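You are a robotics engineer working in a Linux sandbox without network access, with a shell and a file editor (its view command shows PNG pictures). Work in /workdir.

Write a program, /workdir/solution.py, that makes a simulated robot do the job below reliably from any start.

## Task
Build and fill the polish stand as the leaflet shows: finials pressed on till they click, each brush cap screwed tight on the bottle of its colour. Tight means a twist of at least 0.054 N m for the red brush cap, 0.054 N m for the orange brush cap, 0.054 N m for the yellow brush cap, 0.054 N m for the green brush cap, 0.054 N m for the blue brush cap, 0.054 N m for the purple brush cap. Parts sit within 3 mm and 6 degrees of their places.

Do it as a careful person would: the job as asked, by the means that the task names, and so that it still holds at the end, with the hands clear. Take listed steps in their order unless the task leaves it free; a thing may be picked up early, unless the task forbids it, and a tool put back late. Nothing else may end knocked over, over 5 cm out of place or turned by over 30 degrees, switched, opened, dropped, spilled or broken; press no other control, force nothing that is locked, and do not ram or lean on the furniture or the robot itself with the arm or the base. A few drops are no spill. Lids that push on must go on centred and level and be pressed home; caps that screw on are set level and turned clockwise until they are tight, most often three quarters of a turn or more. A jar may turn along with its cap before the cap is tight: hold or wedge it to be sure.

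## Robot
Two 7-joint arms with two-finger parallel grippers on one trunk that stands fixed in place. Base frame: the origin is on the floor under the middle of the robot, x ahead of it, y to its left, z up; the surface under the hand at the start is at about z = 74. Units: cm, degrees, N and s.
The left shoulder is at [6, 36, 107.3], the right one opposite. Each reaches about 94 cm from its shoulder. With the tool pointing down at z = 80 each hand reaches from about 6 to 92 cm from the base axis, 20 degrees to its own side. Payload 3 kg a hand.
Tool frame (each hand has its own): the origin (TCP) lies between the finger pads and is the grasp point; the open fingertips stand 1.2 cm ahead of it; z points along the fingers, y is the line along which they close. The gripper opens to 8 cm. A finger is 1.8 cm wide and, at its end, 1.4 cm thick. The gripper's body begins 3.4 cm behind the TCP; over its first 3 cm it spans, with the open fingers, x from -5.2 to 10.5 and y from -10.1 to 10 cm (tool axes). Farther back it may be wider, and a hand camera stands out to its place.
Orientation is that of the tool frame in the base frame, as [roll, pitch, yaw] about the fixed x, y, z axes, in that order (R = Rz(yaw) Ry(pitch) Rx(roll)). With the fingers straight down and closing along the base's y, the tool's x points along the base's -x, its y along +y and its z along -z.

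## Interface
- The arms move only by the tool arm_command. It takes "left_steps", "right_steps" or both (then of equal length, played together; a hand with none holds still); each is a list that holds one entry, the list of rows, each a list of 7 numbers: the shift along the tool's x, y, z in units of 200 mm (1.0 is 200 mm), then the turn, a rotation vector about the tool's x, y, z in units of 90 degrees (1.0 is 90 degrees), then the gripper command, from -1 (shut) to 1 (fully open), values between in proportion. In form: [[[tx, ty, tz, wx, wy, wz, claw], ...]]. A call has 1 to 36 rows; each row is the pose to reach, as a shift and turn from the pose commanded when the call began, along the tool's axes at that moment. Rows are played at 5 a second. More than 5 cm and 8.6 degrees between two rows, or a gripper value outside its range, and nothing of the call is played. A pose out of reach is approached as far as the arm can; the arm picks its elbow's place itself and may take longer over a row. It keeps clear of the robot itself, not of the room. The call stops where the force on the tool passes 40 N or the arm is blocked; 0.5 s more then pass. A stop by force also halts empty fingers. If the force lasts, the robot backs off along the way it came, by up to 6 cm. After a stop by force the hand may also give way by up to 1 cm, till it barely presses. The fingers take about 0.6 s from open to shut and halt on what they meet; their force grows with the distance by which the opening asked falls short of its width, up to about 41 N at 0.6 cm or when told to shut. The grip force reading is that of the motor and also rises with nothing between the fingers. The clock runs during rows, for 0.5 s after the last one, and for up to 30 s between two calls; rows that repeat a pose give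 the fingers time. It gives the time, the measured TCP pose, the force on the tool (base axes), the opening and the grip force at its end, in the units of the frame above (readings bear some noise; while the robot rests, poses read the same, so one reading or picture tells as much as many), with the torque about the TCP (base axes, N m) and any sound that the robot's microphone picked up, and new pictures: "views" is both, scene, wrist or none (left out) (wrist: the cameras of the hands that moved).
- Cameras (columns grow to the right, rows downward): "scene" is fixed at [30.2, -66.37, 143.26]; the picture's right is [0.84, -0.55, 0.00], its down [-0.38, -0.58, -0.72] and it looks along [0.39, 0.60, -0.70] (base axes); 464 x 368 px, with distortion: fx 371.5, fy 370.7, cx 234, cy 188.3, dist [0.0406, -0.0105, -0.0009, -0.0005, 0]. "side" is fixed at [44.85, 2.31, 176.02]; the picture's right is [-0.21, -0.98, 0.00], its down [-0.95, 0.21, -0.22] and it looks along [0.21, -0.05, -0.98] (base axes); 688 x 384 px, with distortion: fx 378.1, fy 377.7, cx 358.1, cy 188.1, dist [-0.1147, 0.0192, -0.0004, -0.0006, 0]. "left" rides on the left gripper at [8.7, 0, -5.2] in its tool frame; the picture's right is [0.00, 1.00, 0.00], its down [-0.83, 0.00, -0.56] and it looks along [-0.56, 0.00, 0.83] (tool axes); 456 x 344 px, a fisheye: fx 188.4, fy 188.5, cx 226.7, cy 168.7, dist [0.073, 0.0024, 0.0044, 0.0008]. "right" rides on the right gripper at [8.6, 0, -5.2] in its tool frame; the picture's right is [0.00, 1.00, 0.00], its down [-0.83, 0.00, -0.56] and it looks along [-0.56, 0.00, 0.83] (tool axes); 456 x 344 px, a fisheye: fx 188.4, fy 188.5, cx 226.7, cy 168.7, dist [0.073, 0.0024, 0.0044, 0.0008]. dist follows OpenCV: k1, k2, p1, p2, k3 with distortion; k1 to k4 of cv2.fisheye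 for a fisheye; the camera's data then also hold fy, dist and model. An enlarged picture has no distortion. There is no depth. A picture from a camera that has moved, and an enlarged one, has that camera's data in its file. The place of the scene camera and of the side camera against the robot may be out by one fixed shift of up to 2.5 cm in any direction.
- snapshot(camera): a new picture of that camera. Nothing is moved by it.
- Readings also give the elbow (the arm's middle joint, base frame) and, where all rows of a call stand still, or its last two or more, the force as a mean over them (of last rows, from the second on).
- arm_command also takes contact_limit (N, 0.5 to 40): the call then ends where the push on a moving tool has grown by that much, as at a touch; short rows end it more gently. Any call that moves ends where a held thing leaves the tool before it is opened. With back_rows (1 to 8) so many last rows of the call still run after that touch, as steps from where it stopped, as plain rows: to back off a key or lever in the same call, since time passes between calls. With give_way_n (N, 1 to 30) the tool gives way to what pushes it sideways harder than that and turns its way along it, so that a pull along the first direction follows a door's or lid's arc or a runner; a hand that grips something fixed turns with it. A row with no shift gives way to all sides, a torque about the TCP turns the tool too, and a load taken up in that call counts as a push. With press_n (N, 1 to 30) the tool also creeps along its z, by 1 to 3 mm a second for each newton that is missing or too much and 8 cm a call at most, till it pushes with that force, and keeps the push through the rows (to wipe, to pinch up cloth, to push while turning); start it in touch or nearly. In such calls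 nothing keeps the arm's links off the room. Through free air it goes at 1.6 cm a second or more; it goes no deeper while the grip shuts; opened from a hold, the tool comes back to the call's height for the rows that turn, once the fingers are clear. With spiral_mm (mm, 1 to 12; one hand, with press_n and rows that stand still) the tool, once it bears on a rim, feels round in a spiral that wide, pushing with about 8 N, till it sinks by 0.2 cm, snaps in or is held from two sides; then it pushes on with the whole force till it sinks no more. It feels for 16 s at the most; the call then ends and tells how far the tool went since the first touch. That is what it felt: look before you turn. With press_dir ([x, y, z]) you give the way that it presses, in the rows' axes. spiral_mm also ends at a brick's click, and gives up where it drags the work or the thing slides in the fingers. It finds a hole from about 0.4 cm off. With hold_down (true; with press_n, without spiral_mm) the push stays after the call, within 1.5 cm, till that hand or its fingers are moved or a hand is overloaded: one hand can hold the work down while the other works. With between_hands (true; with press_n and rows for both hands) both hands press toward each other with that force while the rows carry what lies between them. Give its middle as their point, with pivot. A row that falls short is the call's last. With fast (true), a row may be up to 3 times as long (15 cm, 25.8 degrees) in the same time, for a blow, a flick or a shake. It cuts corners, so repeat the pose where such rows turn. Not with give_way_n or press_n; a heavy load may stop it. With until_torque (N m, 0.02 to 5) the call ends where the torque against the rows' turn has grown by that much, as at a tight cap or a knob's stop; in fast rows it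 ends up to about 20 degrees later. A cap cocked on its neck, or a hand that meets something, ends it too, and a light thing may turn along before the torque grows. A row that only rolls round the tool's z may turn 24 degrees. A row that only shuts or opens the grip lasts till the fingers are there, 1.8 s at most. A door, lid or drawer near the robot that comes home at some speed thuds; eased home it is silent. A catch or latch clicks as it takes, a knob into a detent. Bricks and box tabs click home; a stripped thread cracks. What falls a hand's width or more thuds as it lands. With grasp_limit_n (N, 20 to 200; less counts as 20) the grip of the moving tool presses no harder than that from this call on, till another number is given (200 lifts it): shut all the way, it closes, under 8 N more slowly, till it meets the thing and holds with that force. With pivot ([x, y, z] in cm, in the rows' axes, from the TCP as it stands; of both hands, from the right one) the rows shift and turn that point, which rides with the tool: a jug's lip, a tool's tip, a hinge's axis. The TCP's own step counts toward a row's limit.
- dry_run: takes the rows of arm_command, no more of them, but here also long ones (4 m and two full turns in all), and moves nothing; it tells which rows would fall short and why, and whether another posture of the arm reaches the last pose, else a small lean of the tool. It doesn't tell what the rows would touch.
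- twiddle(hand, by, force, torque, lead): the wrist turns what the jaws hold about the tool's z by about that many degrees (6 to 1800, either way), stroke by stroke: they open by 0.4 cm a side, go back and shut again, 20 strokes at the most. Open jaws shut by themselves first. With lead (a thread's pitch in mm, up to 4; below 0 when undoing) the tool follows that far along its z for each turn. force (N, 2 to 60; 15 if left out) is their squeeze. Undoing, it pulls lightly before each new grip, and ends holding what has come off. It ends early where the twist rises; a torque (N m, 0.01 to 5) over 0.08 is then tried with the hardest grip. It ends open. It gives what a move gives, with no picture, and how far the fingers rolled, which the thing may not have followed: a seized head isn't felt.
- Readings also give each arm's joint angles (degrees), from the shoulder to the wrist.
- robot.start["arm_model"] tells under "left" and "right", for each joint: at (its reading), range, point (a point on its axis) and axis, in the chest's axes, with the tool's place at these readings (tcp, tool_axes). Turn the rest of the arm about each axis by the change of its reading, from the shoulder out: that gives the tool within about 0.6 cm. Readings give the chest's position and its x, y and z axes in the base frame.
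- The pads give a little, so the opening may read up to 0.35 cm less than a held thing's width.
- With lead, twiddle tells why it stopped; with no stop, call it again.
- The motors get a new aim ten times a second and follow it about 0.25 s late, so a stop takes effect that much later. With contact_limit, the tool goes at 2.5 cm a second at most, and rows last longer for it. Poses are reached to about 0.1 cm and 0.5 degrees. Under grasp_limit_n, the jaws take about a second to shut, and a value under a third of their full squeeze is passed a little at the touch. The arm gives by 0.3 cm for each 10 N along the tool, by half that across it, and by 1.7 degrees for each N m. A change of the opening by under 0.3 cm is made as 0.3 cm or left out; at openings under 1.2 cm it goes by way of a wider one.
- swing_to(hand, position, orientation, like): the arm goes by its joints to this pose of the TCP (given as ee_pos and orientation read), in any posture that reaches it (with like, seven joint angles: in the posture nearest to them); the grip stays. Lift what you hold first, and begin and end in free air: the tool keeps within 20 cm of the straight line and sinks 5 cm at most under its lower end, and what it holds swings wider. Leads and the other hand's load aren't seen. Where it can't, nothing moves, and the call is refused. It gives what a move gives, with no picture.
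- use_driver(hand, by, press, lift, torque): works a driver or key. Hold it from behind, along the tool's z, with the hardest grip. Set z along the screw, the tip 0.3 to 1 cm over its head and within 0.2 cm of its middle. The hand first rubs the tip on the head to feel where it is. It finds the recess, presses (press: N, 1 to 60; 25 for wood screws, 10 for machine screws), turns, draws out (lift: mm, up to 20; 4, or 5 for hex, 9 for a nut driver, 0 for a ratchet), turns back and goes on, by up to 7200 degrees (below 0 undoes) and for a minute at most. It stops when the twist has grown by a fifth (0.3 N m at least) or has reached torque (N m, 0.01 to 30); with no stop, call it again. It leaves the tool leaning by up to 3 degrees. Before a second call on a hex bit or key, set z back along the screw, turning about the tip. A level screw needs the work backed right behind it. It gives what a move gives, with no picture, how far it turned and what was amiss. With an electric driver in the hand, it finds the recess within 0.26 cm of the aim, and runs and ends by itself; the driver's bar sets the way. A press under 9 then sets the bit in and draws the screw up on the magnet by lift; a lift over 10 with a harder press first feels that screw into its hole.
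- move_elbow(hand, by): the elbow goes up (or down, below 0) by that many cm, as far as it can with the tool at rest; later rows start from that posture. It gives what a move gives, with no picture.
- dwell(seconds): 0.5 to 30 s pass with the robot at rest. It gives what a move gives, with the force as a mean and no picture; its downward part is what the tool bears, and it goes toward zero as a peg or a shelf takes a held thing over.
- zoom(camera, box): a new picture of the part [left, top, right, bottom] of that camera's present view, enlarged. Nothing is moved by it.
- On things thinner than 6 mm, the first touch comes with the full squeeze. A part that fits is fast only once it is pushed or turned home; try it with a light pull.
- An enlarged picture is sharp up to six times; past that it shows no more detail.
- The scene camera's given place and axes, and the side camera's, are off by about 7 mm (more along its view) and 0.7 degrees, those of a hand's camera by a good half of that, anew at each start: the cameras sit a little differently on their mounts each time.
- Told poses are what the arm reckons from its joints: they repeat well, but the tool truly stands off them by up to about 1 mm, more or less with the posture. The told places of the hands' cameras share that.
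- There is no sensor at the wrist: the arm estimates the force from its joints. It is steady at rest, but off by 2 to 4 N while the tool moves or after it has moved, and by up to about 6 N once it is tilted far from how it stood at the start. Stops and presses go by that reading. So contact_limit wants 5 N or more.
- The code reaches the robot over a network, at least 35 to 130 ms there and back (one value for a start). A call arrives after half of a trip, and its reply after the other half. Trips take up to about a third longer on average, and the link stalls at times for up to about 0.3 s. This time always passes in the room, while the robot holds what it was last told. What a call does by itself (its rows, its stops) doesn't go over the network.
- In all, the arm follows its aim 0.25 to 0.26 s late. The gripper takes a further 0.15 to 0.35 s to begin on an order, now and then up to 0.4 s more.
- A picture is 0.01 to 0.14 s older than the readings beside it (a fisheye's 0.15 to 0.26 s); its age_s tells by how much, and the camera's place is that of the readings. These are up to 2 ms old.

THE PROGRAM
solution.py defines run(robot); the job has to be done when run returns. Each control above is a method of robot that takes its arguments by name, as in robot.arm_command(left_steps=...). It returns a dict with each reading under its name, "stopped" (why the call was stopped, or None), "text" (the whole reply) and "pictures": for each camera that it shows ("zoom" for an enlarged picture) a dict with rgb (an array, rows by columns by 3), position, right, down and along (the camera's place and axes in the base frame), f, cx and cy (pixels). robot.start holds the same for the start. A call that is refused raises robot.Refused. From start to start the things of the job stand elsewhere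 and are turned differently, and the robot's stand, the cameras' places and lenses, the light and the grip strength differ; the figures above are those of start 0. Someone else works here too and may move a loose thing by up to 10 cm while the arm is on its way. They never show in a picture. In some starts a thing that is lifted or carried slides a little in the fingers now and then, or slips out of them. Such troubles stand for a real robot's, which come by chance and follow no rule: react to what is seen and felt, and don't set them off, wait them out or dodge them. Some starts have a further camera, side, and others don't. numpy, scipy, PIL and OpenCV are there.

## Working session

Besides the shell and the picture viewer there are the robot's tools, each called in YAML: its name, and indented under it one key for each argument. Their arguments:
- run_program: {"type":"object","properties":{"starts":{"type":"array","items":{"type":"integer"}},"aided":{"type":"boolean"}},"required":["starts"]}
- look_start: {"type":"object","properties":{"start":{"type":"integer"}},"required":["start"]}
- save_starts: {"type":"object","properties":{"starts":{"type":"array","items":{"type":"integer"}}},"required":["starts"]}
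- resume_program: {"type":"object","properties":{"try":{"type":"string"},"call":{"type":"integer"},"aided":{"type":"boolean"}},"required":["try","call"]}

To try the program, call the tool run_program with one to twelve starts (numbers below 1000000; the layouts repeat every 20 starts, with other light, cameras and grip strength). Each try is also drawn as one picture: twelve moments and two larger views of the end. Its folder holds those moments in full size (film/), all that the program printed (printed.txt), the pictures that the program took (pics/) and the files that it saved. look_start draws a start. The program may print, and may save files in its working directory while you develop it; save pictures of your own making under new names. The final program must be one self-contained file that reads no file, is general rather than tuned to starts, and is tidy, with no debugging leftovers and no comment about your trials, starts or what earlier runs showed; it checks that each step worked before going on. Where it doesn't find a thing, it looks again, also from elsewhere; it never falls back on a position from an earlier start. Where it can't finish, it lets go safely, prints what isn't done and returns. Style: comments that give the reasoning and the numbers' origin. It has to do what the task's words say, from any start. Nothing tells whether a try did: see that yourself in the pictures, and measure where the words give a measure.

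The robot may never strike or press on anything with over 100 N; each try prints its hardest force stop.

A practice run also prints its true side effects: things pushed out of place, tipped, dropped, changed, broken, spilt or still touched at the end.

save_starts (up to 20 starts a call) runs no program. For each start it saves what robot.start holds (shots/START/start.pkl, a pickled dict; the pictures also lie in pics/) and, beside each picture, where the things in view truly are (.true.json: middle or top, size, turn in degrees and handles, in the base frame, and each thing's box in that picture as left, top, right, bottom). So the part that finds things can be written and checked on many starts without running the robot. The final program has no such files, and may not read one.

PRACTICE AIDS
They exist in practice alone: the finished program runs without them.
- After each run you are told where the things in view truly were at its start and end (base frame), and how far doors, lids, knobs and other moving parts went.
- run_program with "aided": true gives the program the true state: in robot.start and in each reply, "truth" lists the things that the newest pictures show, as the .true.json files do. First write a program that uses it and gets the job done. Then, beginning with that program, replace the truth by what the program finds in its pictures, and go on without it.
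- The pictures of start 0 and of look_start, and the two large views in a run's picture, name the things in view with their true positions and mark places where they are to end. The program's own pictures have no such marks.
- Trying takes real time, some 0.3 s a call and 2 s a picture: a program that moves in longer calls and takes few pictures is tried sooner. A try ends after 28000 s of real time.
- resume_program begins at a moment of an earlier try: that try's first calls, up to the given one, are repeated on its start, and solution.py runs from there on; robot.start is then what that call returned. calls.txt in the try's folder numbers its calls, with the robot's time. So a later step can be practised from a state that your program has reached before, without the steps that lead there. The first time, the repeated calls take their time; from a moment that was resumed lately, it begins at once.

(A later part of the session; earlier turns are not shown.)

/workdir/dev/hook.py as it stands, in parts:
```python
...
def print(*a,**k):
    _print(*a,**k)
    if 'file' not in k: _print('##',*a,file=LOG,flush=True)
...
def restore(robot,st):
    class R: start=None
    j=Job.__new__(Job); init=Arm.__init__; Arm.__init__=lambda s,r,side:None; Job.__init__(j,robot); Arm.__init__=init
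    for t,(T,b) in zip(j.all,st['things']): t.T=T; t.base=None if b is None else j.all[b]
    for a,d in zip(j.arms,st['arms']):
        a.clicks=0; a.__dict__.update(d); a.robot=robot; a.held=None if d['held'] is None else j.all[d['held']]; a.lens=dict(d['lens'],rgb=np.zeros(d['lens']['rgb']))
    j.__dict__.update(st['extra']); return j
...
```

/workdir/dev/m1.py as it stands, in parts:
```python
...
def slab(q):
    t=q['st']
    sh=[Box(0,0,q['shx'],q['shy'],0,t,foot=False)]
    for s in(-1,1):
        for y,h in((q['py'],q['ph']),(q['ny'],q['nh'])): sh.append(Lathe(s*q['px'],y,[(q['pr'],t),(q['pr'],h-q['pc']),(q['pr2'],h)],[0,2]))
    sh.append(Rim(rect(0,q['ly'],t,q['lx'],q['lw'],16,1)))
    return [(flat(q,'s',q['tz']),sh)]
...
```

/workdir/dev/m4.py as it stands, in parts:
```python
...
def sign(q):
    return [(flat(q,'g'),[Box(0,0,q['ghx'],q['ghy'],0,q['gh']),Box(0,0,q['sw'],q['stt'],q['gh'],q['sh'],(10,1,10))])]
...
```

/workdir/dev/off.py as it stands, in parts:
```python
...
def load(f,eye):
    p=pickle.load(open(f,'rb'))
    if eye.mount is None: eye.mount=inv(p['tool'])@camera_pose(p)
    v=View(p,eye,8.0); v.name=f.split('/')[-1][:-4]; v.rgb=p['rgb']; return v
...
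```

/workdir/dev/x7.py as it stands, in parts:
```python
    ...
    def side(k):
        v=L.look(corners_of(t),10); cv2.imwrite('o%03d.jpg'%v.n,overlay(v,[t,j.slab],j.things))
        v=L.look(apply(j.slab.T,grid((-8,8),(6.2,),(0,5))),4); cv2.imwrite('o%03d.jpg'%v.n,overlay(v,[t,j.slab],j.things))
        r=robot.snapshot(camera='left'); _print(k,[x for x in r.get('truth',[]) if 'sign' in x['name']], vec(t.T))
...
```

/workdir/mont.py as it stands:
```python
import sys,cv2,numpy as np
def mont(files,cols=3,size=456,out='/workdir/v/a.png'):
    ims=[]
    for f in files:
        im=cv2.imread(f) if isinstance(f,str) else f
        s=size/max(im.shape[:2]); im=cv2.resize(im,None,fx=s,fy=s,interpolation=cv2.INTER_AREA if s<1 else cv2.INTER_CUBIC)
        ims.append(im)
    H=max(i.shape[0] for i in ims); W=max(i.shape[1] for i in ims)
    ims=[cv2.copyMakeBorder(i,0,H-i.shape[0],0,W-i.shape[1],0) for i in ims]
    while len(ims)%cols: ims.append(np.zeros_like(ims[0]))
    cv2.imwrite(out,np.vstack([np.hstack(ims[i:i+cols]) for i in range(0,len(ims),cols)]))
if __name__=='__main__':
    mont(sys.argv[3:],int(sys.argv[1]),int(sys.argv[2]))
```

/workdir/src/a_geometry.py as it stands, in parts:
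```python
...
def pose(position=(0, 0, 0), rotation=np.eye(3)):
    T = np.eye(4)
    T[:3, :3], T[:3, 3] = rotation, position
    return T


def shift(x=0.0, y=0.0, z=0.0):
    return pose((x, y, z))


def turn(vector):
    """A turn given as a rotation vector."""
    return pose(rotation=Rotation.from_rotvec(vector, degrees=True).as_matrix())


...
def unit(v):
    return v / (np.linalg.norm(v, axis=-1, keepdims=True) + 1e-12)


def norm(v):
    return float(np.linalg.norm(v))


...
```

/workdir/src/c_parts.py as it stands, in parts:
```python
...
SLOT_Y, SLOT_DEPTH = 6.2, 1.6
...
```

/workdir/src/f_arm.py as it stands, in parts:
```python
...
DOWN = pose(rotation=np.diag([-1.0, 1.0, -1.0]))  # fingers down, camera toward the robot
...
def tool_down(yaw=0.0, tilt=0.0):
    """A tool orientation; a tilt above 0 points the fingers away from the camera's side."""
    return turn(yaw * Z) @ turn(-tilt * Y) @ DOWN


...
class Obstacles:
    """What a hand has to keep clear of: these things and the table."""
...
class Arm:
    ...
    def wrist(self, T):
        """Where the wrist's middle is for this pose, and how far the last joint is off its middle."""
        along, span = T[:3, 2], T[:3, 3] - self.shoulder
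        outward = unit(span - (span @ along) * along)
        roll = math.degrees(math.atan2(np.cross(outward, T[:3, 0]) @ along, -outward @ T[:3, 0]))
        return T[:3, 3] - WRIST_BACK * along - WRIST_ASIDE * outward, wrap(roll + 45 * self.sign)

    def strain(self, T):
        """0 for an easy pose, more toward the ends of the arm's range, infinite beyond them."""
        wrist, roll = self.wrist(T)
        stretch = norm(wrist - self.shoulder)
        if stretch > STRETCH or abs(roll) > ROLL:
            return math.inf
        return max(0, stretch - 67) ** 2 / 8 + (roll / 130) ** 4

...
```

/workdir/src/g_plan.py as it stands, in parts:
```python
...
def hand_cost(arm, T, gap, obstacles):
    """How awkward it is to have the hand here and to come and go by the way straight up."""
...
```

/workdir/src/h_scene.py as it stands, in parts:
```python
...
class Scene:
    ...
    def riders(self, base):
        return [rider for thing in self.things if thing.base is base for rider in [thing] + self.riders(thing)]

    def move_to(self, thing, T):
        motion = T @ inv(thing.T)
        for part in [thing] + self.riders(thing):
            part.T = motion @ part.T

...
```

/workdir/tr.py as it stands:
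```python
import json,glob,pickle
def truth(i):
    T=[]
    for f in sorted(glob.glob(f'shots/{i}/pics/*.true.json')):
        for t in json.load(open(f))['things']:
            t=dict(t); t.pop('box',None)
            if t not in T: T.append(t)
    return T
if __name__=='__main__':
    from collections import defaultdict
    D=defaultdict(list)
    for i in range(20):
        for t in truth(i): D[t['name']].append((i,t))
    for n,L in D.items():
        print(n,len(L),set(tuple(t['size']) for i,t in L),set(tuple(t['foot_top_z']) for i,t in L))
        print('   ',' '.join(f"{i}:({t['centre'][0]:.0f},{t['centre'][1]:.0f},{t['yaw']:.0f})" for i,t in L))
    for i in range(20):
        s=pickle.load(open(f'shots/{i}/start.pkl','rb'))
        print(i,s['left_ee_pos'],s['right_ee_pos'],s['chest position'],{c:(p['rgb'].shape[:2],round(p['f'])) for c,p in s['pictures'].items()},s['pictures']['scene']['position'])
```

```bash
cd /workdir; sed -n '/STEP sign/,$p' runs/030_start90/log.txt | cut -c1-230 | head -70
```

```text
==== STEP sign cpu 80
548 dry_run every row is in reach
  > draw left [   6.29    0.     15.5  -142.8    -0.    109.58] -24 [  1.07  -3.65  -0.    -0.     0.   -26.  ]
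549 1235 l  2  [67.86, 1.34, 90.93] [179.7, -0.3, 73.4] F [-0.5, 0.0, -1.9] g 5.5 0.1 
550 1239 l  20  [77.74, 13.11, 94.57] [-179.2, 53.6, 177.9] F [0.0, 0.2, 0.3] g 5.5 0.1 
551 1242 l  11  [81.76, 17.66, 95.95] [-179.6, 75.0, -140.7] F [-1.2, -1.6, 2.5] g 5.5 0.0 
  > confirm sign 0.92 [-0.09  0.1  -0.   -0.    0.    0.8 ]
   measure [153] sag [-0.03 -0.01 -0.07] sign 0.99/67 [ 0.06 -0.08 -0.39]
553 1246 l  9 {'contact_limit': 10} [88.94, 14.04, 94.06] [-178.4, 75.2, -139.4] F [-1.9, -2.3, 2.0] g 5.5 0.1 the left forearm leant on something, up to 32 N | heard: pop, pop | hardest press of base, trunk or arm so far: 31 N
554 1248 l  11 {'contact_limit': 10} [89.01, 13.35, 93.49] [-175.3, 75.4, -136.7] F [-0.9, -1.7, 1.3] g 5.5 0.2 the left forearm leant on something, up to 44 N | hardest press of base, trunk or arm so far: 43 N | stops so far: 1 |
## Setback at the sign: the left hand was stopped: stopped in row 6 (left hand): the arm was blocked (forearm on something outside); the commanded pose is now the measured one.
555 1249 l  2  [89.01, 13.26, 93.57] [-174.6, 75.5, -136.1] F [-0.8, -2.1, 1.6] g 6.19 0.0 the left forearm leant on something, up to 10 N | hardest press of base, trunk or arm so far: 43 N | stops so far: 1
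556 1252 l  10 {'contact_limit': 15} [89.0, 13.31, 97.35] [-175.2, 75.4, -136.7] F [-0.8, -2.6, 2.2] g 6.19 0.0 the left forearm leant on something, up to 9 N | hardest press of base, trunk or arm so far: 43 N | stops so far: 1
557 1256 l  19  [78.65, 20.86, 102.08] [180.0, -10.4, -180.0] F [-0.1, -1.6, -1.6] g 6.19 0.1 hardest press of base, trunk or arm so far: 43 N | stops so far: 1
559 1260 l  14  [80.98, 26.26, 102.55] [-179.6, -15.0, 105.0] F [0.6, -0.8, -1.0] g 6.19 0.0 hardest press of base, trunk or arm so far: 43 N | stops so far: 1
  > group holder 0.89 [  91.72   19.51   74.      0.      0.   -118.91]
  > found sign [  91.71   19.6    74.4    -0.      0.   -117.33]
561 dry_run every row is in reach
  > draw left [   6.27    0.     15.55 -149.66   -0.    100.  ] -20 [  1.05  -3.66   0.     0.    -0.   -25.83]
562 1264 l  2  [80.97, 26.26, 102.55] [-179.6, -15.0, 105.0] F [0.5, -0.8, -1.1] g 5.5 0.1 hardest press of base, trunk or arm so far: 43 N | stops so far: 1
563 1269 l  20  [81.57, 19.68, 97.36] [-179.7, 48.2, -164.2] F [-0.3, 1.0, 2.4] g 5.5 0.1 hardest press of base, trunk or arm so far: 43 N | stops so far: 1
564 1271 l  9  [81.72, 17.73, 95.76] [179.7, 67.4, -137.5] F [-0.3, -1.5, 0.5] g 5.5 0.0 hardest press of base, trunk or arm so far: 43 N | stops so far: 1
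  > confirm sign 0.91 [-0.27  0.2  -0.   -0.    0.    1.47]
   measure [156] sag [-0.01 -0.04 -0.08] sign 0.97/77 [ 0.15 -0.17 -0.75]
566 1276 l  9 {'contact_limit': 10} [88.96, 14.12, 93.21] [179.2, 67.4, -137.2] F [-1.7, -2.6, 2.1] g 5.5 0.1 hardest press of base, trunk or arm so far: 43 N | stops so far: 1
567 1278 l  11 {'contact_limit': 10} [89.24, 13.81, 91.47] [-177.6, 67.6, -134.3] F [-1.9, -1.6, 1.8] g 5.5 0.0 the left forearm leant on something, up to 47 N | hardest press of base, trunk or arm so far: 43 N | stops so far: 2 |
## Setback at the sign: the left hand was stopped: stopped in row 10 (left hand): the arm was blocked (forearm on something outside); the commanded pose is now the measured one.
568 1280 l  2  [89.22, 13.84, 91.45] [-178.5, 67.6, -135.2] F [-0.8, -1.6, 2.4] g 6.19 0.1 the left forearm leant on something, up to 12 N | hardest press of base, trunk or arm so far: 43 N | stops so far: 2
569 1282 l  10 {'contact_limit': 15} [89.22, 13.9, 95.29] [-178.8, 67.6, -135.5] F [-0.9, -1.6, 1.3] g 6.19 0.1 the left forearm leant on something, up to 6 N | hardest press of base, trunk or arm so far: 43 N | stops so far: 2
570 1287 l  19  [78.65, 20.91, 102.19] [179.8, -10.0, -179.9] F [0.6, -0.4, -1.8] g 6.19 0.0 hardest press of base, trunk or arm so far: 43 N | stops so far: 2
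572 1290 l  14  [81.02, 26.33, 102.64] [-179.7, -15.1, 104.9] F [-0.6, -1.2, 0.1] g 6.19 0.1 hardest press of base, trunk or arm so far: 43 N | stops so far: 2
  > group holder 0.69 [  91.42   19.36   74.      0.      0.   -120.52]
  > found sign [  91.73   19.58   74.4    -0.      0.   -117.48]
574 dry_run every row is in reach
  > draw left [   6.27    0.     15.55 -149.66   -0.    100.  ] -20 [  1.06  -3.68   0.     0.    -0.   -25.68]
575 1295 l  2  [81.02, 26.33, 102.64] [-179.7, -15.1, 104.9] F [-0.7, -1.3, 0.1] g 5.5 0.1 hardest press of base, trunk or arm so far: 43 N | stops so far: 2
576 1299 l  20  [81.59, 19.86, 97.39] [-179.6, 48.2, -164.0] F [-0.3, -0.1, 1.3] g 5.5 0.0 hardest press of base, trunk or arm so far: 43 N | stops so far: 2
577 1302 l  9  [81.75, 17.77, 95.76] [179.5, 67.3, -137.8] F [-1.4, -1.9, 1.5] g 5.5 0.0 hardest press of base, trunk or arm so far: 43 N | stops so far: 2
  > confirm sign 0.90 [-0.23  0.14 -0.   -0.    0.    1.48]
   measure [159] sag [-0.03  0.01 -0.06] sign 0.97/77 [ 0.09 -0.09 -0.43]
579 1306 l  9 {'contact_limit': 10} [88.99, 14.12, 93.28] [178.8, 67.4, -137.3] F [-0.6, -1.7, 1.8] g 5.5 0.0 hardest press of base, trunk or arm so far: 43 N | stops so far: 2
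580 1308 l  11 {'contact_limit': 10} [89.2, 13.89, 91.55] [-178.0, 67.8, -134.6] F [-1.7, -1.5, 2.5] g 5.5 0.0 the left forearm leant on something, up to 46 N | hardest press of base, trunk or arm so far: 43 N | stops so far: 3 | 
## Setback at the sign: the left hand was stopped: stopped in row 10 (left hand): the arm was blocked (forearm on something outside); the commanded pose is now the measured one.
581 1310 l  2  [89.22, 13.83, 91.55] [-177.7, 67.9, -134.4] F [-2.4, -1.4, 1.9] g 6.19 0.1 the left forearm leant on something, up to 7 N | hardest press of base, trunk or arm so far: 43 N | stops so far: 3
582 1312 l  10 {'contact_limit': 15} [89.22, 13.82, 95.32] [-178.0, 67.8, -134.6] F [-1.6, -1.6, 0.9] g 6.19 0.1 the left forearm leant on something, up to 7 N | hardest press of base, trunk or arm so far: 43 N | stops so far: 3
583 1317 l  19  [78.69, 20.89, 102.08] [-180.0, -9.9, -179.9] F [-0.1, -0.9, -2.4] g 6.19 0.1 hardest press of base, trunk or arm so far: 43 N | stops so far: 3
585 1320 l  14  [80.99, 26.31, 102.61] [-179.8, -15.2, 105.2] F [-0.2, -0.6, -1.3] g 6.19 0.0 hardest press of base, trunk or arm so far: 43 N | stops so far: 3
  > group holder 0.73 [  91.17   19.24   74.     -0.      0.   -121.82]
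  > found sign [  91.71   19.59   74.4    -0.      0.   -117.31]
587 dry_run every row is in reach
  > draw left [   6.29    0.     15.5  -142.8    -0.    109.58] -24 [  1.04  -3.67   0.     0.    -0.   -25.85]
588 1324 l  2  [80.98, 26.31, 102.61] [-179.8, -15.2, 104.7] F [0.3, -0.3, -0.6] g 5.5 0.1 hardest press of base, trunk or arm so far: 43 N | stops so far: 3
589 1329 l  20  [81.53, 19.71, 97.36] [179.9, 54.1, -167.4] F [0.8, -0.3, 1.3] g 5.5 0.2 hardest press of base, trunk or arm so far: 43 N | stops so far: 3
590 1332 l  9  [81.71, 17.73, 95.73] [-179.9, 74.7, -141.1] F [-1.2, -1.9, 1.8] g 5.5 0.0 hardest press of base, trunk or arm so far: 43 N | stops so far: 3
  > confirm sign 0.91 [-0.07  0.01 -0.   -0.    0.    0.65]
   measure [162] sag [-0.04 -0.02 -0.11] sign 0.98/67 [ 0.03 -0.03 -0.15]
592 1336 l  9 {'contact_limit': 10} [88.91, 14.0, 93.83] [-179.1, 75.0, -140.1] F [-2.6, -0.9, 2.1] g 5.5 0.0 the left forearm leant on something, up to 28 N | hardest press of base, trunk or arm so far: 43 N | stops so far: 3
593 1338 l  11 {'contact_limit': 10} [88.99, 13.27, 93.11] [-175.2, 75.2, -136.9] F [-0.3, -1.1, 1.2] g 5.5 0.1 the left forearm leant on something, up to 46 N | hardest press of base, trunk or arm so far: 45 N | stops so far: 4 |
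## Setback at the sign: the left hand was stopped: stopped in row 6 (left hand): the arm was blocked (forearm on something outside); the commanded pose is now the measured one.
594 1339 l  2  [89.07, 13.18, 93.17] [-174.3, 75.4, -136.1] F [-0.9, -2.0, 2.0] g 6.19 0.1 the left forearm leant on something, up to 14 N | hardest press of base, trunk or arm so far: 45 N | stops so far: 4
595 1342 l  10 {'contact_limit': 15} [89.13, 13.26, 96.88] [-175.2, 75.3, -136.8] F [-2.0, -1.9, 1.3] g 6.19 0.1 the left forearm leant on something, up to 13 N | hardest press of base, trunk or arm so far: 45 N | stops so far: 4
596 1346 l  19  [78.66, 20.89, 102.02] [-179.8, -10.3, 179.9] F [0.0, 0.0, -1.2] g 6.19 0.0 hardest press of base, trunk or arm so far: 45 N | stops so far: 4
598 1350 l  14  [80.95, 26.29, 102.53] [-179.8, -15.0, 105.0] F [-0.1, -1.1, -1.4] g 6.19 0.1 hardest press of base, trunk or arm so far: 45 N | stops so far: 4
  > group holder 0.73 [  91.14   19.17   74.     -0.      0.   -122.44]
  > found sign [  91.72   19.57   74.4    -0.      0.   -117.27]
600 dry_run every row is in reach
  > draw left [   6.29    0.     15.5  -142.8    -0.    109.58] -32 [  1.03  -3.68   0.     0.    -0.   -25.89]
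601 1354 l  2  [80.95, 26.29, 102.54] [-179.8, -15.0, 105.0] F [0.0, -1.2, -1.4] g 5.5 0.0 hardest press of base, trunk or arm so far: 45 N | stops so far: 4
602 1358 l  20  [81.61, 19.55, 96.99] [-179.4, 56.8, -169.7] F [-0.1, 0.0, 2.3] g 5.5 0.0 hardest press of base, trunk or arm so far: 45 N | stops so far: 4
603 1361 l  8  [81.78, 17.72, 95.71] [-179.9, 74.7, -149.1] F [-1.0, -1.1, 2.6] g 5.5 0.0 hardest press of base, trunk or arm so far: 45 N | stops so far: 4
```

```bash
cd /workdir; cat > dev/signtip.py <<'E'
exec(open('/workdir/dev/rp.py').read())
from tr import truth
note=lambda *a:0
j=restore(None,pickle.load(open(f'runs/030_start90/st_17.pkl','rb')))
arms=j.arms
def sgrasps(tilts):
    return [(x,t,pose((x,0,15.4))@tool_down(yaw,t)@shift(z=-.4)@turn(r*Z),r) for x,yaw in((5.9,0),(-5.9,180)) for t in tilts for r in (0,)]
def fore(arm,T,ob,R=13.5):
    w=arm.wrist(T)[0]; d=unit(arm.shoulder-w)
    return min(np.linalg.norm(ob.cloud-(w+s*d),axis=1).min()-R for s in(0,8,16))
for i in range(20):
    T={t['name']:(*t['centre'][:2],t['yaw']) for t in truth(i)}; sl,sg=T['marble slab'],T['colour sign']
    j.move_to(j.slab,shift(*sl[:2],74)@turn(sl[2]*Z)); j.holder.T=shift(*sg[:2],74)@turn(sg[2]*Z); j.sign.T=j.holder.T@shift(z=.4)
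    stand=[j.slab]+j.riders(j.slab); ob=Obstacles(stand)
    P=j.slab.T@shift(0,SLOT_Y,.6)
    s='%2d slab %5.1f %5.1f %4.0f sign %5.1f %5.1f %4.0f |'%(i,*sl,*sg)
    for a in arms:
        res=[]
        for x,t,G,r in sgrasps((15,0,-15,-30,-45,-60)):
            if hand_cost(a,P@G,1.1,ob)==math.inf or fore(a,P@G,ob)<0: continue
            for al in range(0,31):
                e=j.holder.T@shift(0,-2.5,0); S=e@turn(al*X)@inv(e)@j.sign.T
                if a.strain(S@G)+a.strain(S@shift(z=3.5)@G)<math.inf and fore(a,S@G,ob)>0: res.append((al,x,t)); break
        res.sort(key=lambda r:(r[0],abs(r[2])))
        s+=' %s: %s'%(a.side[0],' '.join('a%d/%+d/%d'%r for r in res[:3]))
    print(s)
E
python3 dev/signtip.py
```

```text
 0 slab  62.2  -5.0  -88 sign  93.0   7.6 -100 | r: a18/+5/-45 l: a20/+5/15 a22/+5/0 a22/-5/-45
 1 slab  62.9 -17.1  -93 sign  83.3   3.0 -108 | r: a19/-5/15 a30/-5/0 l: a13/-5/-60
 2 slab  67.9 -20.0  -93 sign  81.3   2.8  -89 | r: a0/+5/-30 a0/+5/-45 a0/+5/-60 l: a0/-5/-60
 3 slab  61.9 -17.4  -92 sign  82.8  -1.3  -91 | r: a0/+5/-30 a0/+5/-45 a0/+5/-60 l: a0/-5/-60
 4 slab  65.7 -17.1  -97 sign  83.6   7.0  -86 | r: a5/+5/-45 a5/+5/-60 a6/+5/-30 l: a0/-5/-45 a0/-5/-60
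 5 slab  68.5 -19.4  -91 sign  82.5   7.1 -101 | r: a11/+5/-45 a19/+5/-60 a20/-5/15 l: a4/-5/-60
 6 slab  67.2 -17.1  -84 sign  88.6   2.3  -74 | r: a17/+5/0 a17/+5/-15 a18/+5/-30 l: a0/-5/-60
 7 slab  68.5 -18.1  -98 sign  84.9   3.9 -100 | r: a3/+5/-45 a20/-5/15 a28/-5/0 l: a7/-5/-45 a9/-5/-60
 8 slab  64.2 -27.9  -66 sign  94.9 -17.8 -111 | r: a3/+5/-60 a4/+5/-45 a21/+5/-30 l: 
 9 slab  63.0 -18.3 -108 sign  86.4  -0.2  -87 | r: a6/+5/-45 a7/+5/-60 a15/-5/15 l: a2/-5/-60 a3/-5/-45 a4/-5/-30
10 slab  66.7   1.5  -97 sign  91.7  19.7 -117 | r:  l: a10/+5/0 a12/+5/15 a16/-5/0
11 slab  67.7 -17.2  -91 sign  84.7   7.1  -98 | r: a3/+5/-45 a24/-5/15 l: a6/-5/-60
12 slab  67.2 -18.6  -99 sign  88.1  -1.5 -110 | r: a19/+5/-45 a25/-5/15 l: a22/-5/-45 a28/-5/-60
13 slab  67.5 -17.4  -90 sign  90.3   0.3  -78 | r: a18/+5/0 a18/+5/-15 a18/+5/-30 l: a3/-5/-60
14 slab  64.0 -20.4  -90 sign  83.1   7.3  -97 | r: a0/+5/-60 a2/+5/-45 a20/-5/15 l: a2/-5/-60
15 slab  61.0 -17.6  -84 sign  86.3   5.1  -81 | r: a12/+5/-30 a12/+5/-45 a13/+5/-15 l: a0/-5/-60
16 slab  64.5 -19.6  -80 sign  84.7   2.8  -67 | r: a13/+5/0 a13/+5/15 a13/+5/-15 l: 
17 slab  63.3 -18.4  -83 sign  89.9  -0.9 -100 | r: a4/+5/-60 a5/+5/-45 a22/+5/-30 l: 
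18 slab  63.7 -17.1 -103 sign  88.5   1.8  -59 | r: a17/-5/0 a17/-5/-15 a18/-5/15 l: a9/-5/-60
19 slab  64.5 -17.4  -99 sign  86.6   4.9  -67 | r: a17/+5/-15 a18/-5/15 a19/-5/0 l: a0/-5/-60 a25/-5/-45
```

```bash
cd /workdir; python3 - <<'E'
s=open('dev/signtip.py').read()
s=s.replace("""    w=arm.wrist(T)[0]; d=unit(arm.shoulder-w)
    return min(np.linalg.norm(ob.cloud-(w+s*d),axis=1).min()-R for s in(0,8,16))""","""    w=arm.wrist(T)[0]; d=unit(arm.shoulder-w); b=arm.sign*unit(np.cross(d,T[:3,2]))*-1
    b=b if True else -b
    balls=[(w+s*d,8) for s in (0,10,20)]+[(w+8*b+s*d,7) for s in(0,10)]
    return min(np.linalg.norm(ob.cloud-c,axis=1).min()-r for c,r in balls)""")
s=s.replace("for i in range(20):","a=arms[1];T=shift(60,36,80)@DOWN;w=a.wrist(T)[0];print(a.side,-a.sign*unit(np.cross(unit(a.shoulder-w),T[:3,2])))\nfor i in range(20):")
open('dev/signtip.py','w').write(s)
E
python3 dev/signtip.py
```

```text
left [-0.  1. -0.]
 0 slab  62.2  -5.0  -88 sign  93.0   7.6 -100 | r: a18/+5/-45 a18/+5/-60 l: a20/+5/15 a22/+5/0 a22/-5/-45
 1 slab  62.9 -17.1  -93 sign  83.3   3.0 -108 | r: a19/-5/15 a30/-5/0 l: a13/-5/-60
 2 slab  67.9 -20.0  -93 sign  81.3   2.8  -89 | r: a0/+5/-30 a0/+5/-45 a0/+5/-60 l: a0/-5/-60
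 3 slab  61.9 -17.4  -92 sign  82.8  -1.3  -91 | r: a0/+5/-30 a0/+5/-45 a0/+5/-60 l: a0/-5/-60
 4 slab  65.7 -17.1  -97 sign  83.6   7.0  -86 | r: a5/+5/-45 a5/+5/-60 a6/+5/-30 l: a0/-5/-45 a0/-5/-60
 5 slab  68.5 -19.4  -91 sign  82.5   7.1 -101 | r: a11/+5/-45 a14/+5/-60 a20/-5/15 l: a4/-5/-60
 6 slab  67.2 -17.1  -84 sign  88.6   2.3  -74 | r: a17/+5/0 a17/+5/-15 a18/+5/-30 l: a0/-5/-60
 7 slab  68.5 -18.1  -98 sign  84.9   3.9 -100 | r: a3/+5/-45 a20/-5/15 a21/+5/-60 l: a7/-5/-45 a9/-5/-60
 8 slab  64.2 -27.9  -66 sign  94.9 -17.8 -111 | r: a3/+5/-60 a4/+5/-45 a21/+5/-30 l: 
 9 slab  63.0 -18.3 -108 sign  86.4  -0.2  -87 | r: a6/+5/-45 a7/+5/-60 a15/-5/15 l: a2/-5/-60 a3/-5/-45 a4/-5/-30
10 slab  66.7   1.5  -97 sign  91.7  19.7 -117 | r:  l: a10/+5/0 a12/+5/15 a16/-5/0
11 slab  67.7 -17.2  -91 sign  84.7   7.1  -98 | r: a0/+5/-60 a3/+5/-45 a24/-5/15 l: a6/-5/-60
12 slab  67.2 -18.6  -99 sign  88.1  -1.5 -110 | r: a19/+5/-45 a25/-5/15 l: a22/-5/-45 a28/-5/-60
13 slab  67.5 -17.4  -90 sign  90.3   0.3  -78 | r: a18/+5/0 a18/+5/-15 a18/+5/-30 l: a3/-5/-60
14 slab  64.0 -20.4  -90 sign  83.1   7.3  -97 | r: a0/+5/-60 a2/+5/-45 a20/-5/15 l: a2/-5/-60
15 slab  61.0 -17.6  -84 sign  86.3   5.1  -81 | r: a12/+5/-30 a12/+5/-45 a13/+5/-15 l: a0/-5/-60
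16 slab  64.5 -19.6  -80 sign  84.7   2.8  -67 | r: a13/+5/0 a13/+5/15 a13/+5/-15 l: 
17 slab  63.3 -18.4  -83 sign  89.9  -0.9 -100 | r: a4/+5/-60 a5/+5/-45 a22/+5/-30 l: 
18 slab  63.7 -17.1 -103 sign  88.5   1.8  -59 | r: a17/-5/0 a17/-5/-15 a18/-5/15 l: a9/-5/-60
19 slab  64.5 -17.4  -99 sign  86.6   4.9  -67 | r: a17/+5/-15 a18/-5/15 a19/-5/0 l: a0/-5/-60 a25/-5/-45
```

```bash
cd /workdir; python3 - <<'E'
s=open('dev/signtip.py').read()
s=s.replace("b=arm.sign*unit(np.cross(d,T[:3,2]))*-1","b=arm.sign*unit(np.cross(d,T[:3,2]))").replace("for r in (0,)","for r in (0,180)").replace("res.append((al,x,t))","res.append((al,x,t,'u' if r==0 else 'D'))").replace("'a%d/%+d/%d'","'a%d/%+d/%d%s'").replace("res[:3]","res[:4]")
open('dev/signtip.py','w').write(s)
E
python3 dev/signtip.py
```

```text
left [-0.  1. -0.]
 0 slab  62.2  -5.0  -88 sign  93.0   7.6 -100 | r: a18/+5/-45u a18/+5/-45D a18/+5/-60u a18/+5/-60D l: a18/-5/0D a18/-5/-15D a19/-5/-30D a20/+5/15u
 1 slab  62.9 -17.1  -93 sign  83.3   3.0 -108 | r: a0/+5/-15D a0/+5/-30D a0/+5/-45D a0/+5/-60u l: a6/-5/0D a7/-5/-15D a8/-5/-30D a10/-5/-45D
 2 slab  67.9 -20.0  -93 sign  81.3   2.8  -89 | r: a0/+5/-30u a0/+5/-30D a0/+5/-45u a0/+5/-45D l: a0/-5/-45D a0/-5/-60u a0/-5/-60D
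 3 slab  61.9 -17.4  -92 sign  82.8  -1.3  -91 | r: a0/+5/-30u a0/+5/-30D a0/+5/-45u a0/+5/-45D l: a0/-5/-45D a0/-5/-60u a0/-5/-60D a1/-5/-30D
 4 slab  65.7 -17.1  -97 sign  83.6   7.0  -86 | r: a5/+5/-45u a5/+5/-45D a5/+5/-60u a5/+5/-60D l: a0/-5/-30D a0/-5/-45u a0/-5/-45D a0/-5/-60u
 5 slab  68.5 -19.4  -91 sign  82.5   7.1 -101 | r: a0/+5/-30D a0/+5/-45D a0/+5/-60u a0/+5/-60D l: a2/-5/-30D a2/-5/-45D a4/-5/-60u a4/-5/-60D
 6 slab  67.2 -17.1  -84 sign  88.6   2.3  -74 | r: a17/+5/0u a17/+5/0D a17/+5/-15u a17/+5/-15D l: a0/-5/-45D a0/-5/-60u a0/-5/-60D a1/-5/-30D
 7 slab  68.5 -18.1  -98 sign  84.9   3.9 -100 | r: a0/+5/-30D a0/+5/-45D a0/+5/-60u a0/+5/-60D l: a7/-5/-45u a7/-5/-45D a9/-5/-60u a9/-5/-60D
 8 slab  64.2 -27.9  -66 sign  94.9 -17.8 -111 | r: a3/+5/-60u a3/+5/-60D a4/+5/-45u a4/+5/-45D l: 
 9 slab  63.0 -18.3 -108 sign  86.4  -0.2  -87 | r: a6/+5/-45u a6/+5/-45D a7/+5/-30D a7/+5/-60u l: a2/-5/-60u a2/-5/-60D a3/-5/-45u a3/-5/-45D
10 slab  66.7   1.5  -97 sign  91.7  19.7 -117 | r:  l: a10/+5/0u a12/+5/15u a13/-5/15D a16/-5/0u
11 slab  67.7 -17.2  -91 sign  84.7   7.1  -98 | r: a0/+5/-45D a0/+5/-60u a0/+5/-60D a3/+5/-30D l: a4/-5/-30D a4/-5/-45D a6/-5/-60u a6/-5/-60D
12 slab  67.2 -18.6  -99 sign  88.1  -1.5 -110 | r: a0/+5/-30D a0/+5/-45D a0/+5/-60u a0/+5/-60D l: a22/-5/-45u a22/-5/-45D a28/-5/-60u a28/-5/-60D
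13 slab  67.5 -17.4  -90 sign  90.3   0.3  -78 | r: a18/+5/0u a18/+5/0D a18/+5/-15u a18/+5/-15D l: a3/-5/-60u a3/-5/-60D a5/-5/-45D a7/-5/-30D
14 slab  64.0 -20.4  -90 sign  83.1   7.3  -97 | r: a0/+5/-45D a0/+5/-60u a0/+5/-60D a1/+5/-30D l: a1/-5/-15D a1/-5/-30D a1/-5/-45D a2/-5/-60u
15 slab  61.0 -17.6  -84 sign  86.3   5.1  -81 | r: a12/+5/-30u a12/+5/-30D a12/+5/-45u a12/+5/-45D l: a0/-5/-30D a0/-5/-45D a0/-5/-60u a0/-5/-60D
16 slab  64.5 -19.6  -80 sign  84.7   2.8  -67 | r: a13/+5/0u a13/+5/0D a13/+5/15u a13/+5/15D l: a0/-5/-15D a0/-5/-30D a0/-5/-45D a0/-5/-60D
17 slab  63.3 -18.4  -83 sign  89.9  -0.9 -100 | r: a4/+5/-60u a4/+5/-60D a5/+5/-45u a5/+5/-45D l: a17/-5/-15D a17/-5/-30D a18/-5/0D a18/-5/-45D
18 slab  63.7 -17.1 -103 sign  88.5   1.8  -59 | r: a17/-5/0u a17/-5/-15u a18/-5/15u a19/+5/15D l: a0/-5/-30D a0/-5/-45D a0/-5/-60D a2/-5/-15D
19 slab  64.5 -17.4  -99 sign  86.6   4.9  -67 | r: a17/+5/0D a17/+5/-15u a17/+5/-15D a18/+5/15D l: a0/-5/-15D a0/-5/-30D a0/-5/-45D a0/-5/-60u
```

```bash
cd /workdir; cat src/e_search.py; cat dev/tr.py dev/sub.py
```

```text
# ----------------------------------------------------------------------------------------------
# Finding things by their colour.
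# ----------------------------------------------------------------------------------------------

# Colours are judged against the table's, which takes out each camera's cast and exposure. Gloss
# and blur only pull a colour toward the table's, so its hue holds: (hue, tolerance, least strength).
HUES = dict(red=(20, 18, 0.11), orange=(52, 13, 0.12), yellow=(87, 15, 0.11), brass=(79, 19, 0.085),
            green=(178, 32, 0.07), blue=(260, 11, 0.17), purple=(287, 15, 0.11), white=(246, 22, 0.055))


PRESENT = 0.65  # evidence for a thing in its place is 0.7 to 0.95; for a look-alike it stays under this


def ramp(value, middle, width):
    return np.clip((value - middle) / width + 0.5, 0, 1)


def colour_map(view, colour):
    """How much each pixel looks like this colour, from 0 to 1."""
    if colour not in view.maps:
        red, green, blue = cv2.split((cv2.GaussianBlur(view.image, (0, 0), 1) / view.eye.table) ** (1 / GAMMA))
        total = red + green + blue + 0.05
        redness, warmth, light = (red - green) / total, ((red + green) / 2 - blue) / total, np.log(total / 3)
        strength, hue = np.hypot(redness, warmth), np.degrees(np.arctan2(warmth, redness))
        dull = ramp(-strength, -0.17, 0.04)
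        if colour == "black":
            like = dull * ramp(-light, 0.45, 0.2) * ramp(-redness, -0.012, 0.016) * ramp(-warmth - light / 25, 0.04, 0.03)
        elif colour == "brown":
            like = ramp(-strength, -0.11, 0.04) * ramp(-light, 0.35, 0.2) * ramp(redness - 0.3 * warmth, 0.015, 0.016)
        else:
            middle, tolerance, least = HUES[colour]
            like = ramp(-abs(wrap(hue - middle)), -tolerance, 6) * ramp(strength, least, 0.04)
            if colour == "white":
                like *= dull * ramp(light, -0.6, 0.2)
        view.maps[colour] = like.astype(np.float32)
    return view.maps[colour]


def open_ground(view, thing, things):
    """The pixels in which to look for a thing: not the fingers, nor what has colours like its own."""
    mask = np.ones(view.size[::-1], np.float32)
    hulls = list(apply(view.tool, view.hand.corners()))
    for other in things:
        golden = {thing.colour, other.colour} == {"brass", "yellow"}
        if other is not thing and (other.colour == thing.colour or golden or other.kind in ("leaflet", "sign")):
            hulls += list(apply(other.T, other.shape.corners()))
        elif other.kind == "slab" and thing.colour in ("brass", "yellow"):
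            hulls += list(apply(other.T, other.shape.corners()[1:]))
    for hull in hulls:
        if apply(inv(view.camera), hull)[:, 2].min() > 0.5:
            cv2.fillConvexPoly(mask, cv2.convexHull(view.project(hull).round().astype(np.int32)), 0)
    return mask


def thin(points, count):
    return points[np.unique(np.linspace(0, len(points) - 1, count).astype(int))] if len(points) else points


def likeness(view, thing, mask, T, shifts):
    """For each shift of pose T: how much of the thing's colour lies within its outline, less how
    much lies just outside. A pose that is mostly out of sight counts for less."""
    shape, eye = thing.shape, apply(inv(T), view.camera[:3, 3])
    skin = shape.skin[np.isin(shape.skin[:, 6], shape.painted)]
    skin = skin[(unit(eye - skin[:, :3]) * skin[:, 3:6]).sum(1) > 0.25, :3]
    points, _, outward, _, solids = shape.outline(eye)
    halo = (points + 0.6 * shape.step * outward)[np.isin(solids, shape.painted) & outward.any(1)]
    means = []
    for sample in (skin, halo):
        if not len(sample):
            return np.zeros(len(shifts))
        pixels = view.project(apply(T, thin(sample, 60)) + shifts[:, None]).astype(np.float32)
        seen = cv2.remap(mask, pixels, None, cv2.INTER_NEAREST)
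        like = cv2.remap(colour_map(view, thing.colour), pixels, None, cv2.INTER_LINEAR)
        means.append(((like * seen).sum(1) / (seen.sum(1) + 1e-6), seen.mean(1)))
    (inner, inner_seen), (outer, outer_seen) = means
    enough = 0.25 if thing.kind == "leaflet" else 0.65  # no one picture holds the whole leaflet
    return (inner - outer) * np.minimum(np.minimum(inner_seen, outer_seen) / enough, 1)


def sweep(view, thing, mask, T, frame, reach, step, angles):
    """The best of the poses that T takes when shifted in the frame's x-y plane and turned about
    the frame's z: its likeness and the pose."""
    shifts = grid(spread(-reach, reach, step), spread(-reach, reach, step), [0]) @ frame[:3, :3].T
    best = (-1.0, T)
    for angle in angles:
        turned = frame @ turn(angle * Z) @ inv(frame) @ T
        scores = likeness(view, thing, mask, turned, shifts)
        if scores.max() > best[0]:
            best = (scores.max(), pose(shifts[scores.argmax()]) @ turned)
    return best


def coloured(view, thing, things):
    """The share of the thing's surface that shows its colour, and the share that is in sight."""
    skin = thing.shape.skin[np.isin(thing.shape.skin[:, 6], thing.shape.painted)]
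    eye = apply(inv(thing.T), view.camera[:3, 3])
    skin = skin[(unit(eye - skin[:, :3]) * skin[:, 3:6]).sum(1) > 0.25]
    points = apply(thing.T, skin[:, :3])
    seen = view.unhidden(points, things, thing, skin[:, 6].astype(int))
    if not seen.any():
        return 0.0, 0.0
    columns, rows = view.project(points[seen]).round().astype(int).T
    return colour_map(view, thing.colour)[rows, columns].mean(), seen.mean()


def on_table(thing, reach=0.5, angle=3.0, also=()):
    """The freedom of a thing that rests on something: it may slide and turn."""
    is_round = thing.shape.turns == ROUND and thing.T[2, 2] > 0.9
    return Freedom(pose(thing.T[:3, 3]), (reach, reach, 0, 0, 0, 0 if is_round else angle), [thing, *also])


def glimpses(view, thing, things, rests, area):
    """The poses that suit a thing's colour best in one picture, each with its likeness. rests are
    the poses, at x = y = 0, in which it may lie, each with the turns to try; area is (x from, x to,
    y from, y to)."""
    mask, step = open_ground(view, thing, things), thing.shape.step
    like = colour_map(view, thing.colour) * mask
    middle = thing.shape.centres[0] / (4 if thing.kind == "leaflet" else 1)
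    block = 10 * step
    probe = grid(*[spread(-block / 2, block / 2, step)] * 2, [0])
    results = []
    for rest, angles in rests:
        found = []
        for x, y in grid(spread(*area[:2], block), spread(*area[2:], block)):
            # Most blocks hold none of the colour and need no closer look.
            pixels = view.project(apply(shift(x, y) @ rest, middle) + probe[None]).astype(np.float32)
            if cv2.remap(like, pixels, None, cv2.INTER_NEAREST).sum() > 2:
                found.append(sweep(view, thing, mask, shift(x, y) @ rest, shift(x, y), 0.6 * block, step, angles))
        fine = (angles[1] - angles[0]) / 3 * np.arange(-2, 3) if len(angles) > 1 else [0]
        kept = []
        for score, T in sorted(found, key=lambda f: -f[0]):
            if score > 0.3 and len(kept) < 3 and all(norm(T[:3, 3] - U[:3, 3]) > 3 * step for U in kept):
                kept.append(T)
                results.append(sweep(view, thing, mask, T, pose(T[:3, 3]), step, step / 4, fine))
    return results


def weigh(views, thing, things, starts, freedom=on_table, reaches=(0.4, 0.3, 0.2, 0.12)):
    """Fits a thing to the pictures from each of these poses. Gives the best evidence, which is the
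    mean of the shares of its edges and of its colour that show, and the pose that has it. Where
    too little of it is in sight to tell, the evidence is 0."""
    best = (0.0, starts[0])
    for T in starts:
        trial = Thing(thing.kind, thing.colour, T=T)
        company = [other for other in things if other is not thing] + [trial]
        support, _ = fit(views, [trial], company, [freedom(trial)], reaches)[trial]
        share, sight = np.array([coloured(view, trial, company) for view in views]).T
        if sight.max() > (0.1 if thing.kind == "leaflet" else 0.3):
            evidence = (support + (share * sight).sum() / sight.sum()) / 2
            if evidence > best[0] + 0.01:  # among equals the earlier start is the likelier
                best = (evidence, trial.T)
    return best


def near(thing, T):
    """Starts for a fit round a pose. The long edges of a long thing fit anywhere along it, and
    the leaflet's print blurs its colour so much that it may be half its length off."""
    reach = 21 if thing.kind == "leaflet" else 1.4 if thing.shape.halves[0, 0] > 5 else 0
    return [T @ shift(x) for x in sorted(np.arange(-reach, reach + 0.1, 0.7), key=abs)]


def search(views, thing, things, rests, area, freedom=on_table):
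    """Looks for a thing in some pictures. Gives its pose, or None."""
    others = [other for other in things if other is not thing]
    candidates = [glimpse for view in views for glimpse in glimpses(view, thing, others, rests, area)]
    best, best_pose = 0, None
    for score, T in sorted(candidates, key=lambda c: -c[0])[:8]:
        evidence, T = weigh(views, thing, others, [T], freedom)
        if evidence > PRESENT and evidence + score / 3 > best:
            best, best_pose = evidence + score / 3, T
    return None if best_pose is None else weigh(views, thing, others, near(thing, best_pose), freedom)[1]
def sub(f,a,b,n=1):
    f='/workdir/'+f; s=open(f).read(); assert a in s,(f,a); open(f,'w').write(s.replace(a,b,n))
def between(f,a,b,new):
    f='/workdir/'+f; s=open(f).read(); i=s.index(a); k=s.index(b,i) if b else len(s); open(f,'w').write(s[:i]+new+s[k:])cat: dev/tr.py: No such file or directory
```

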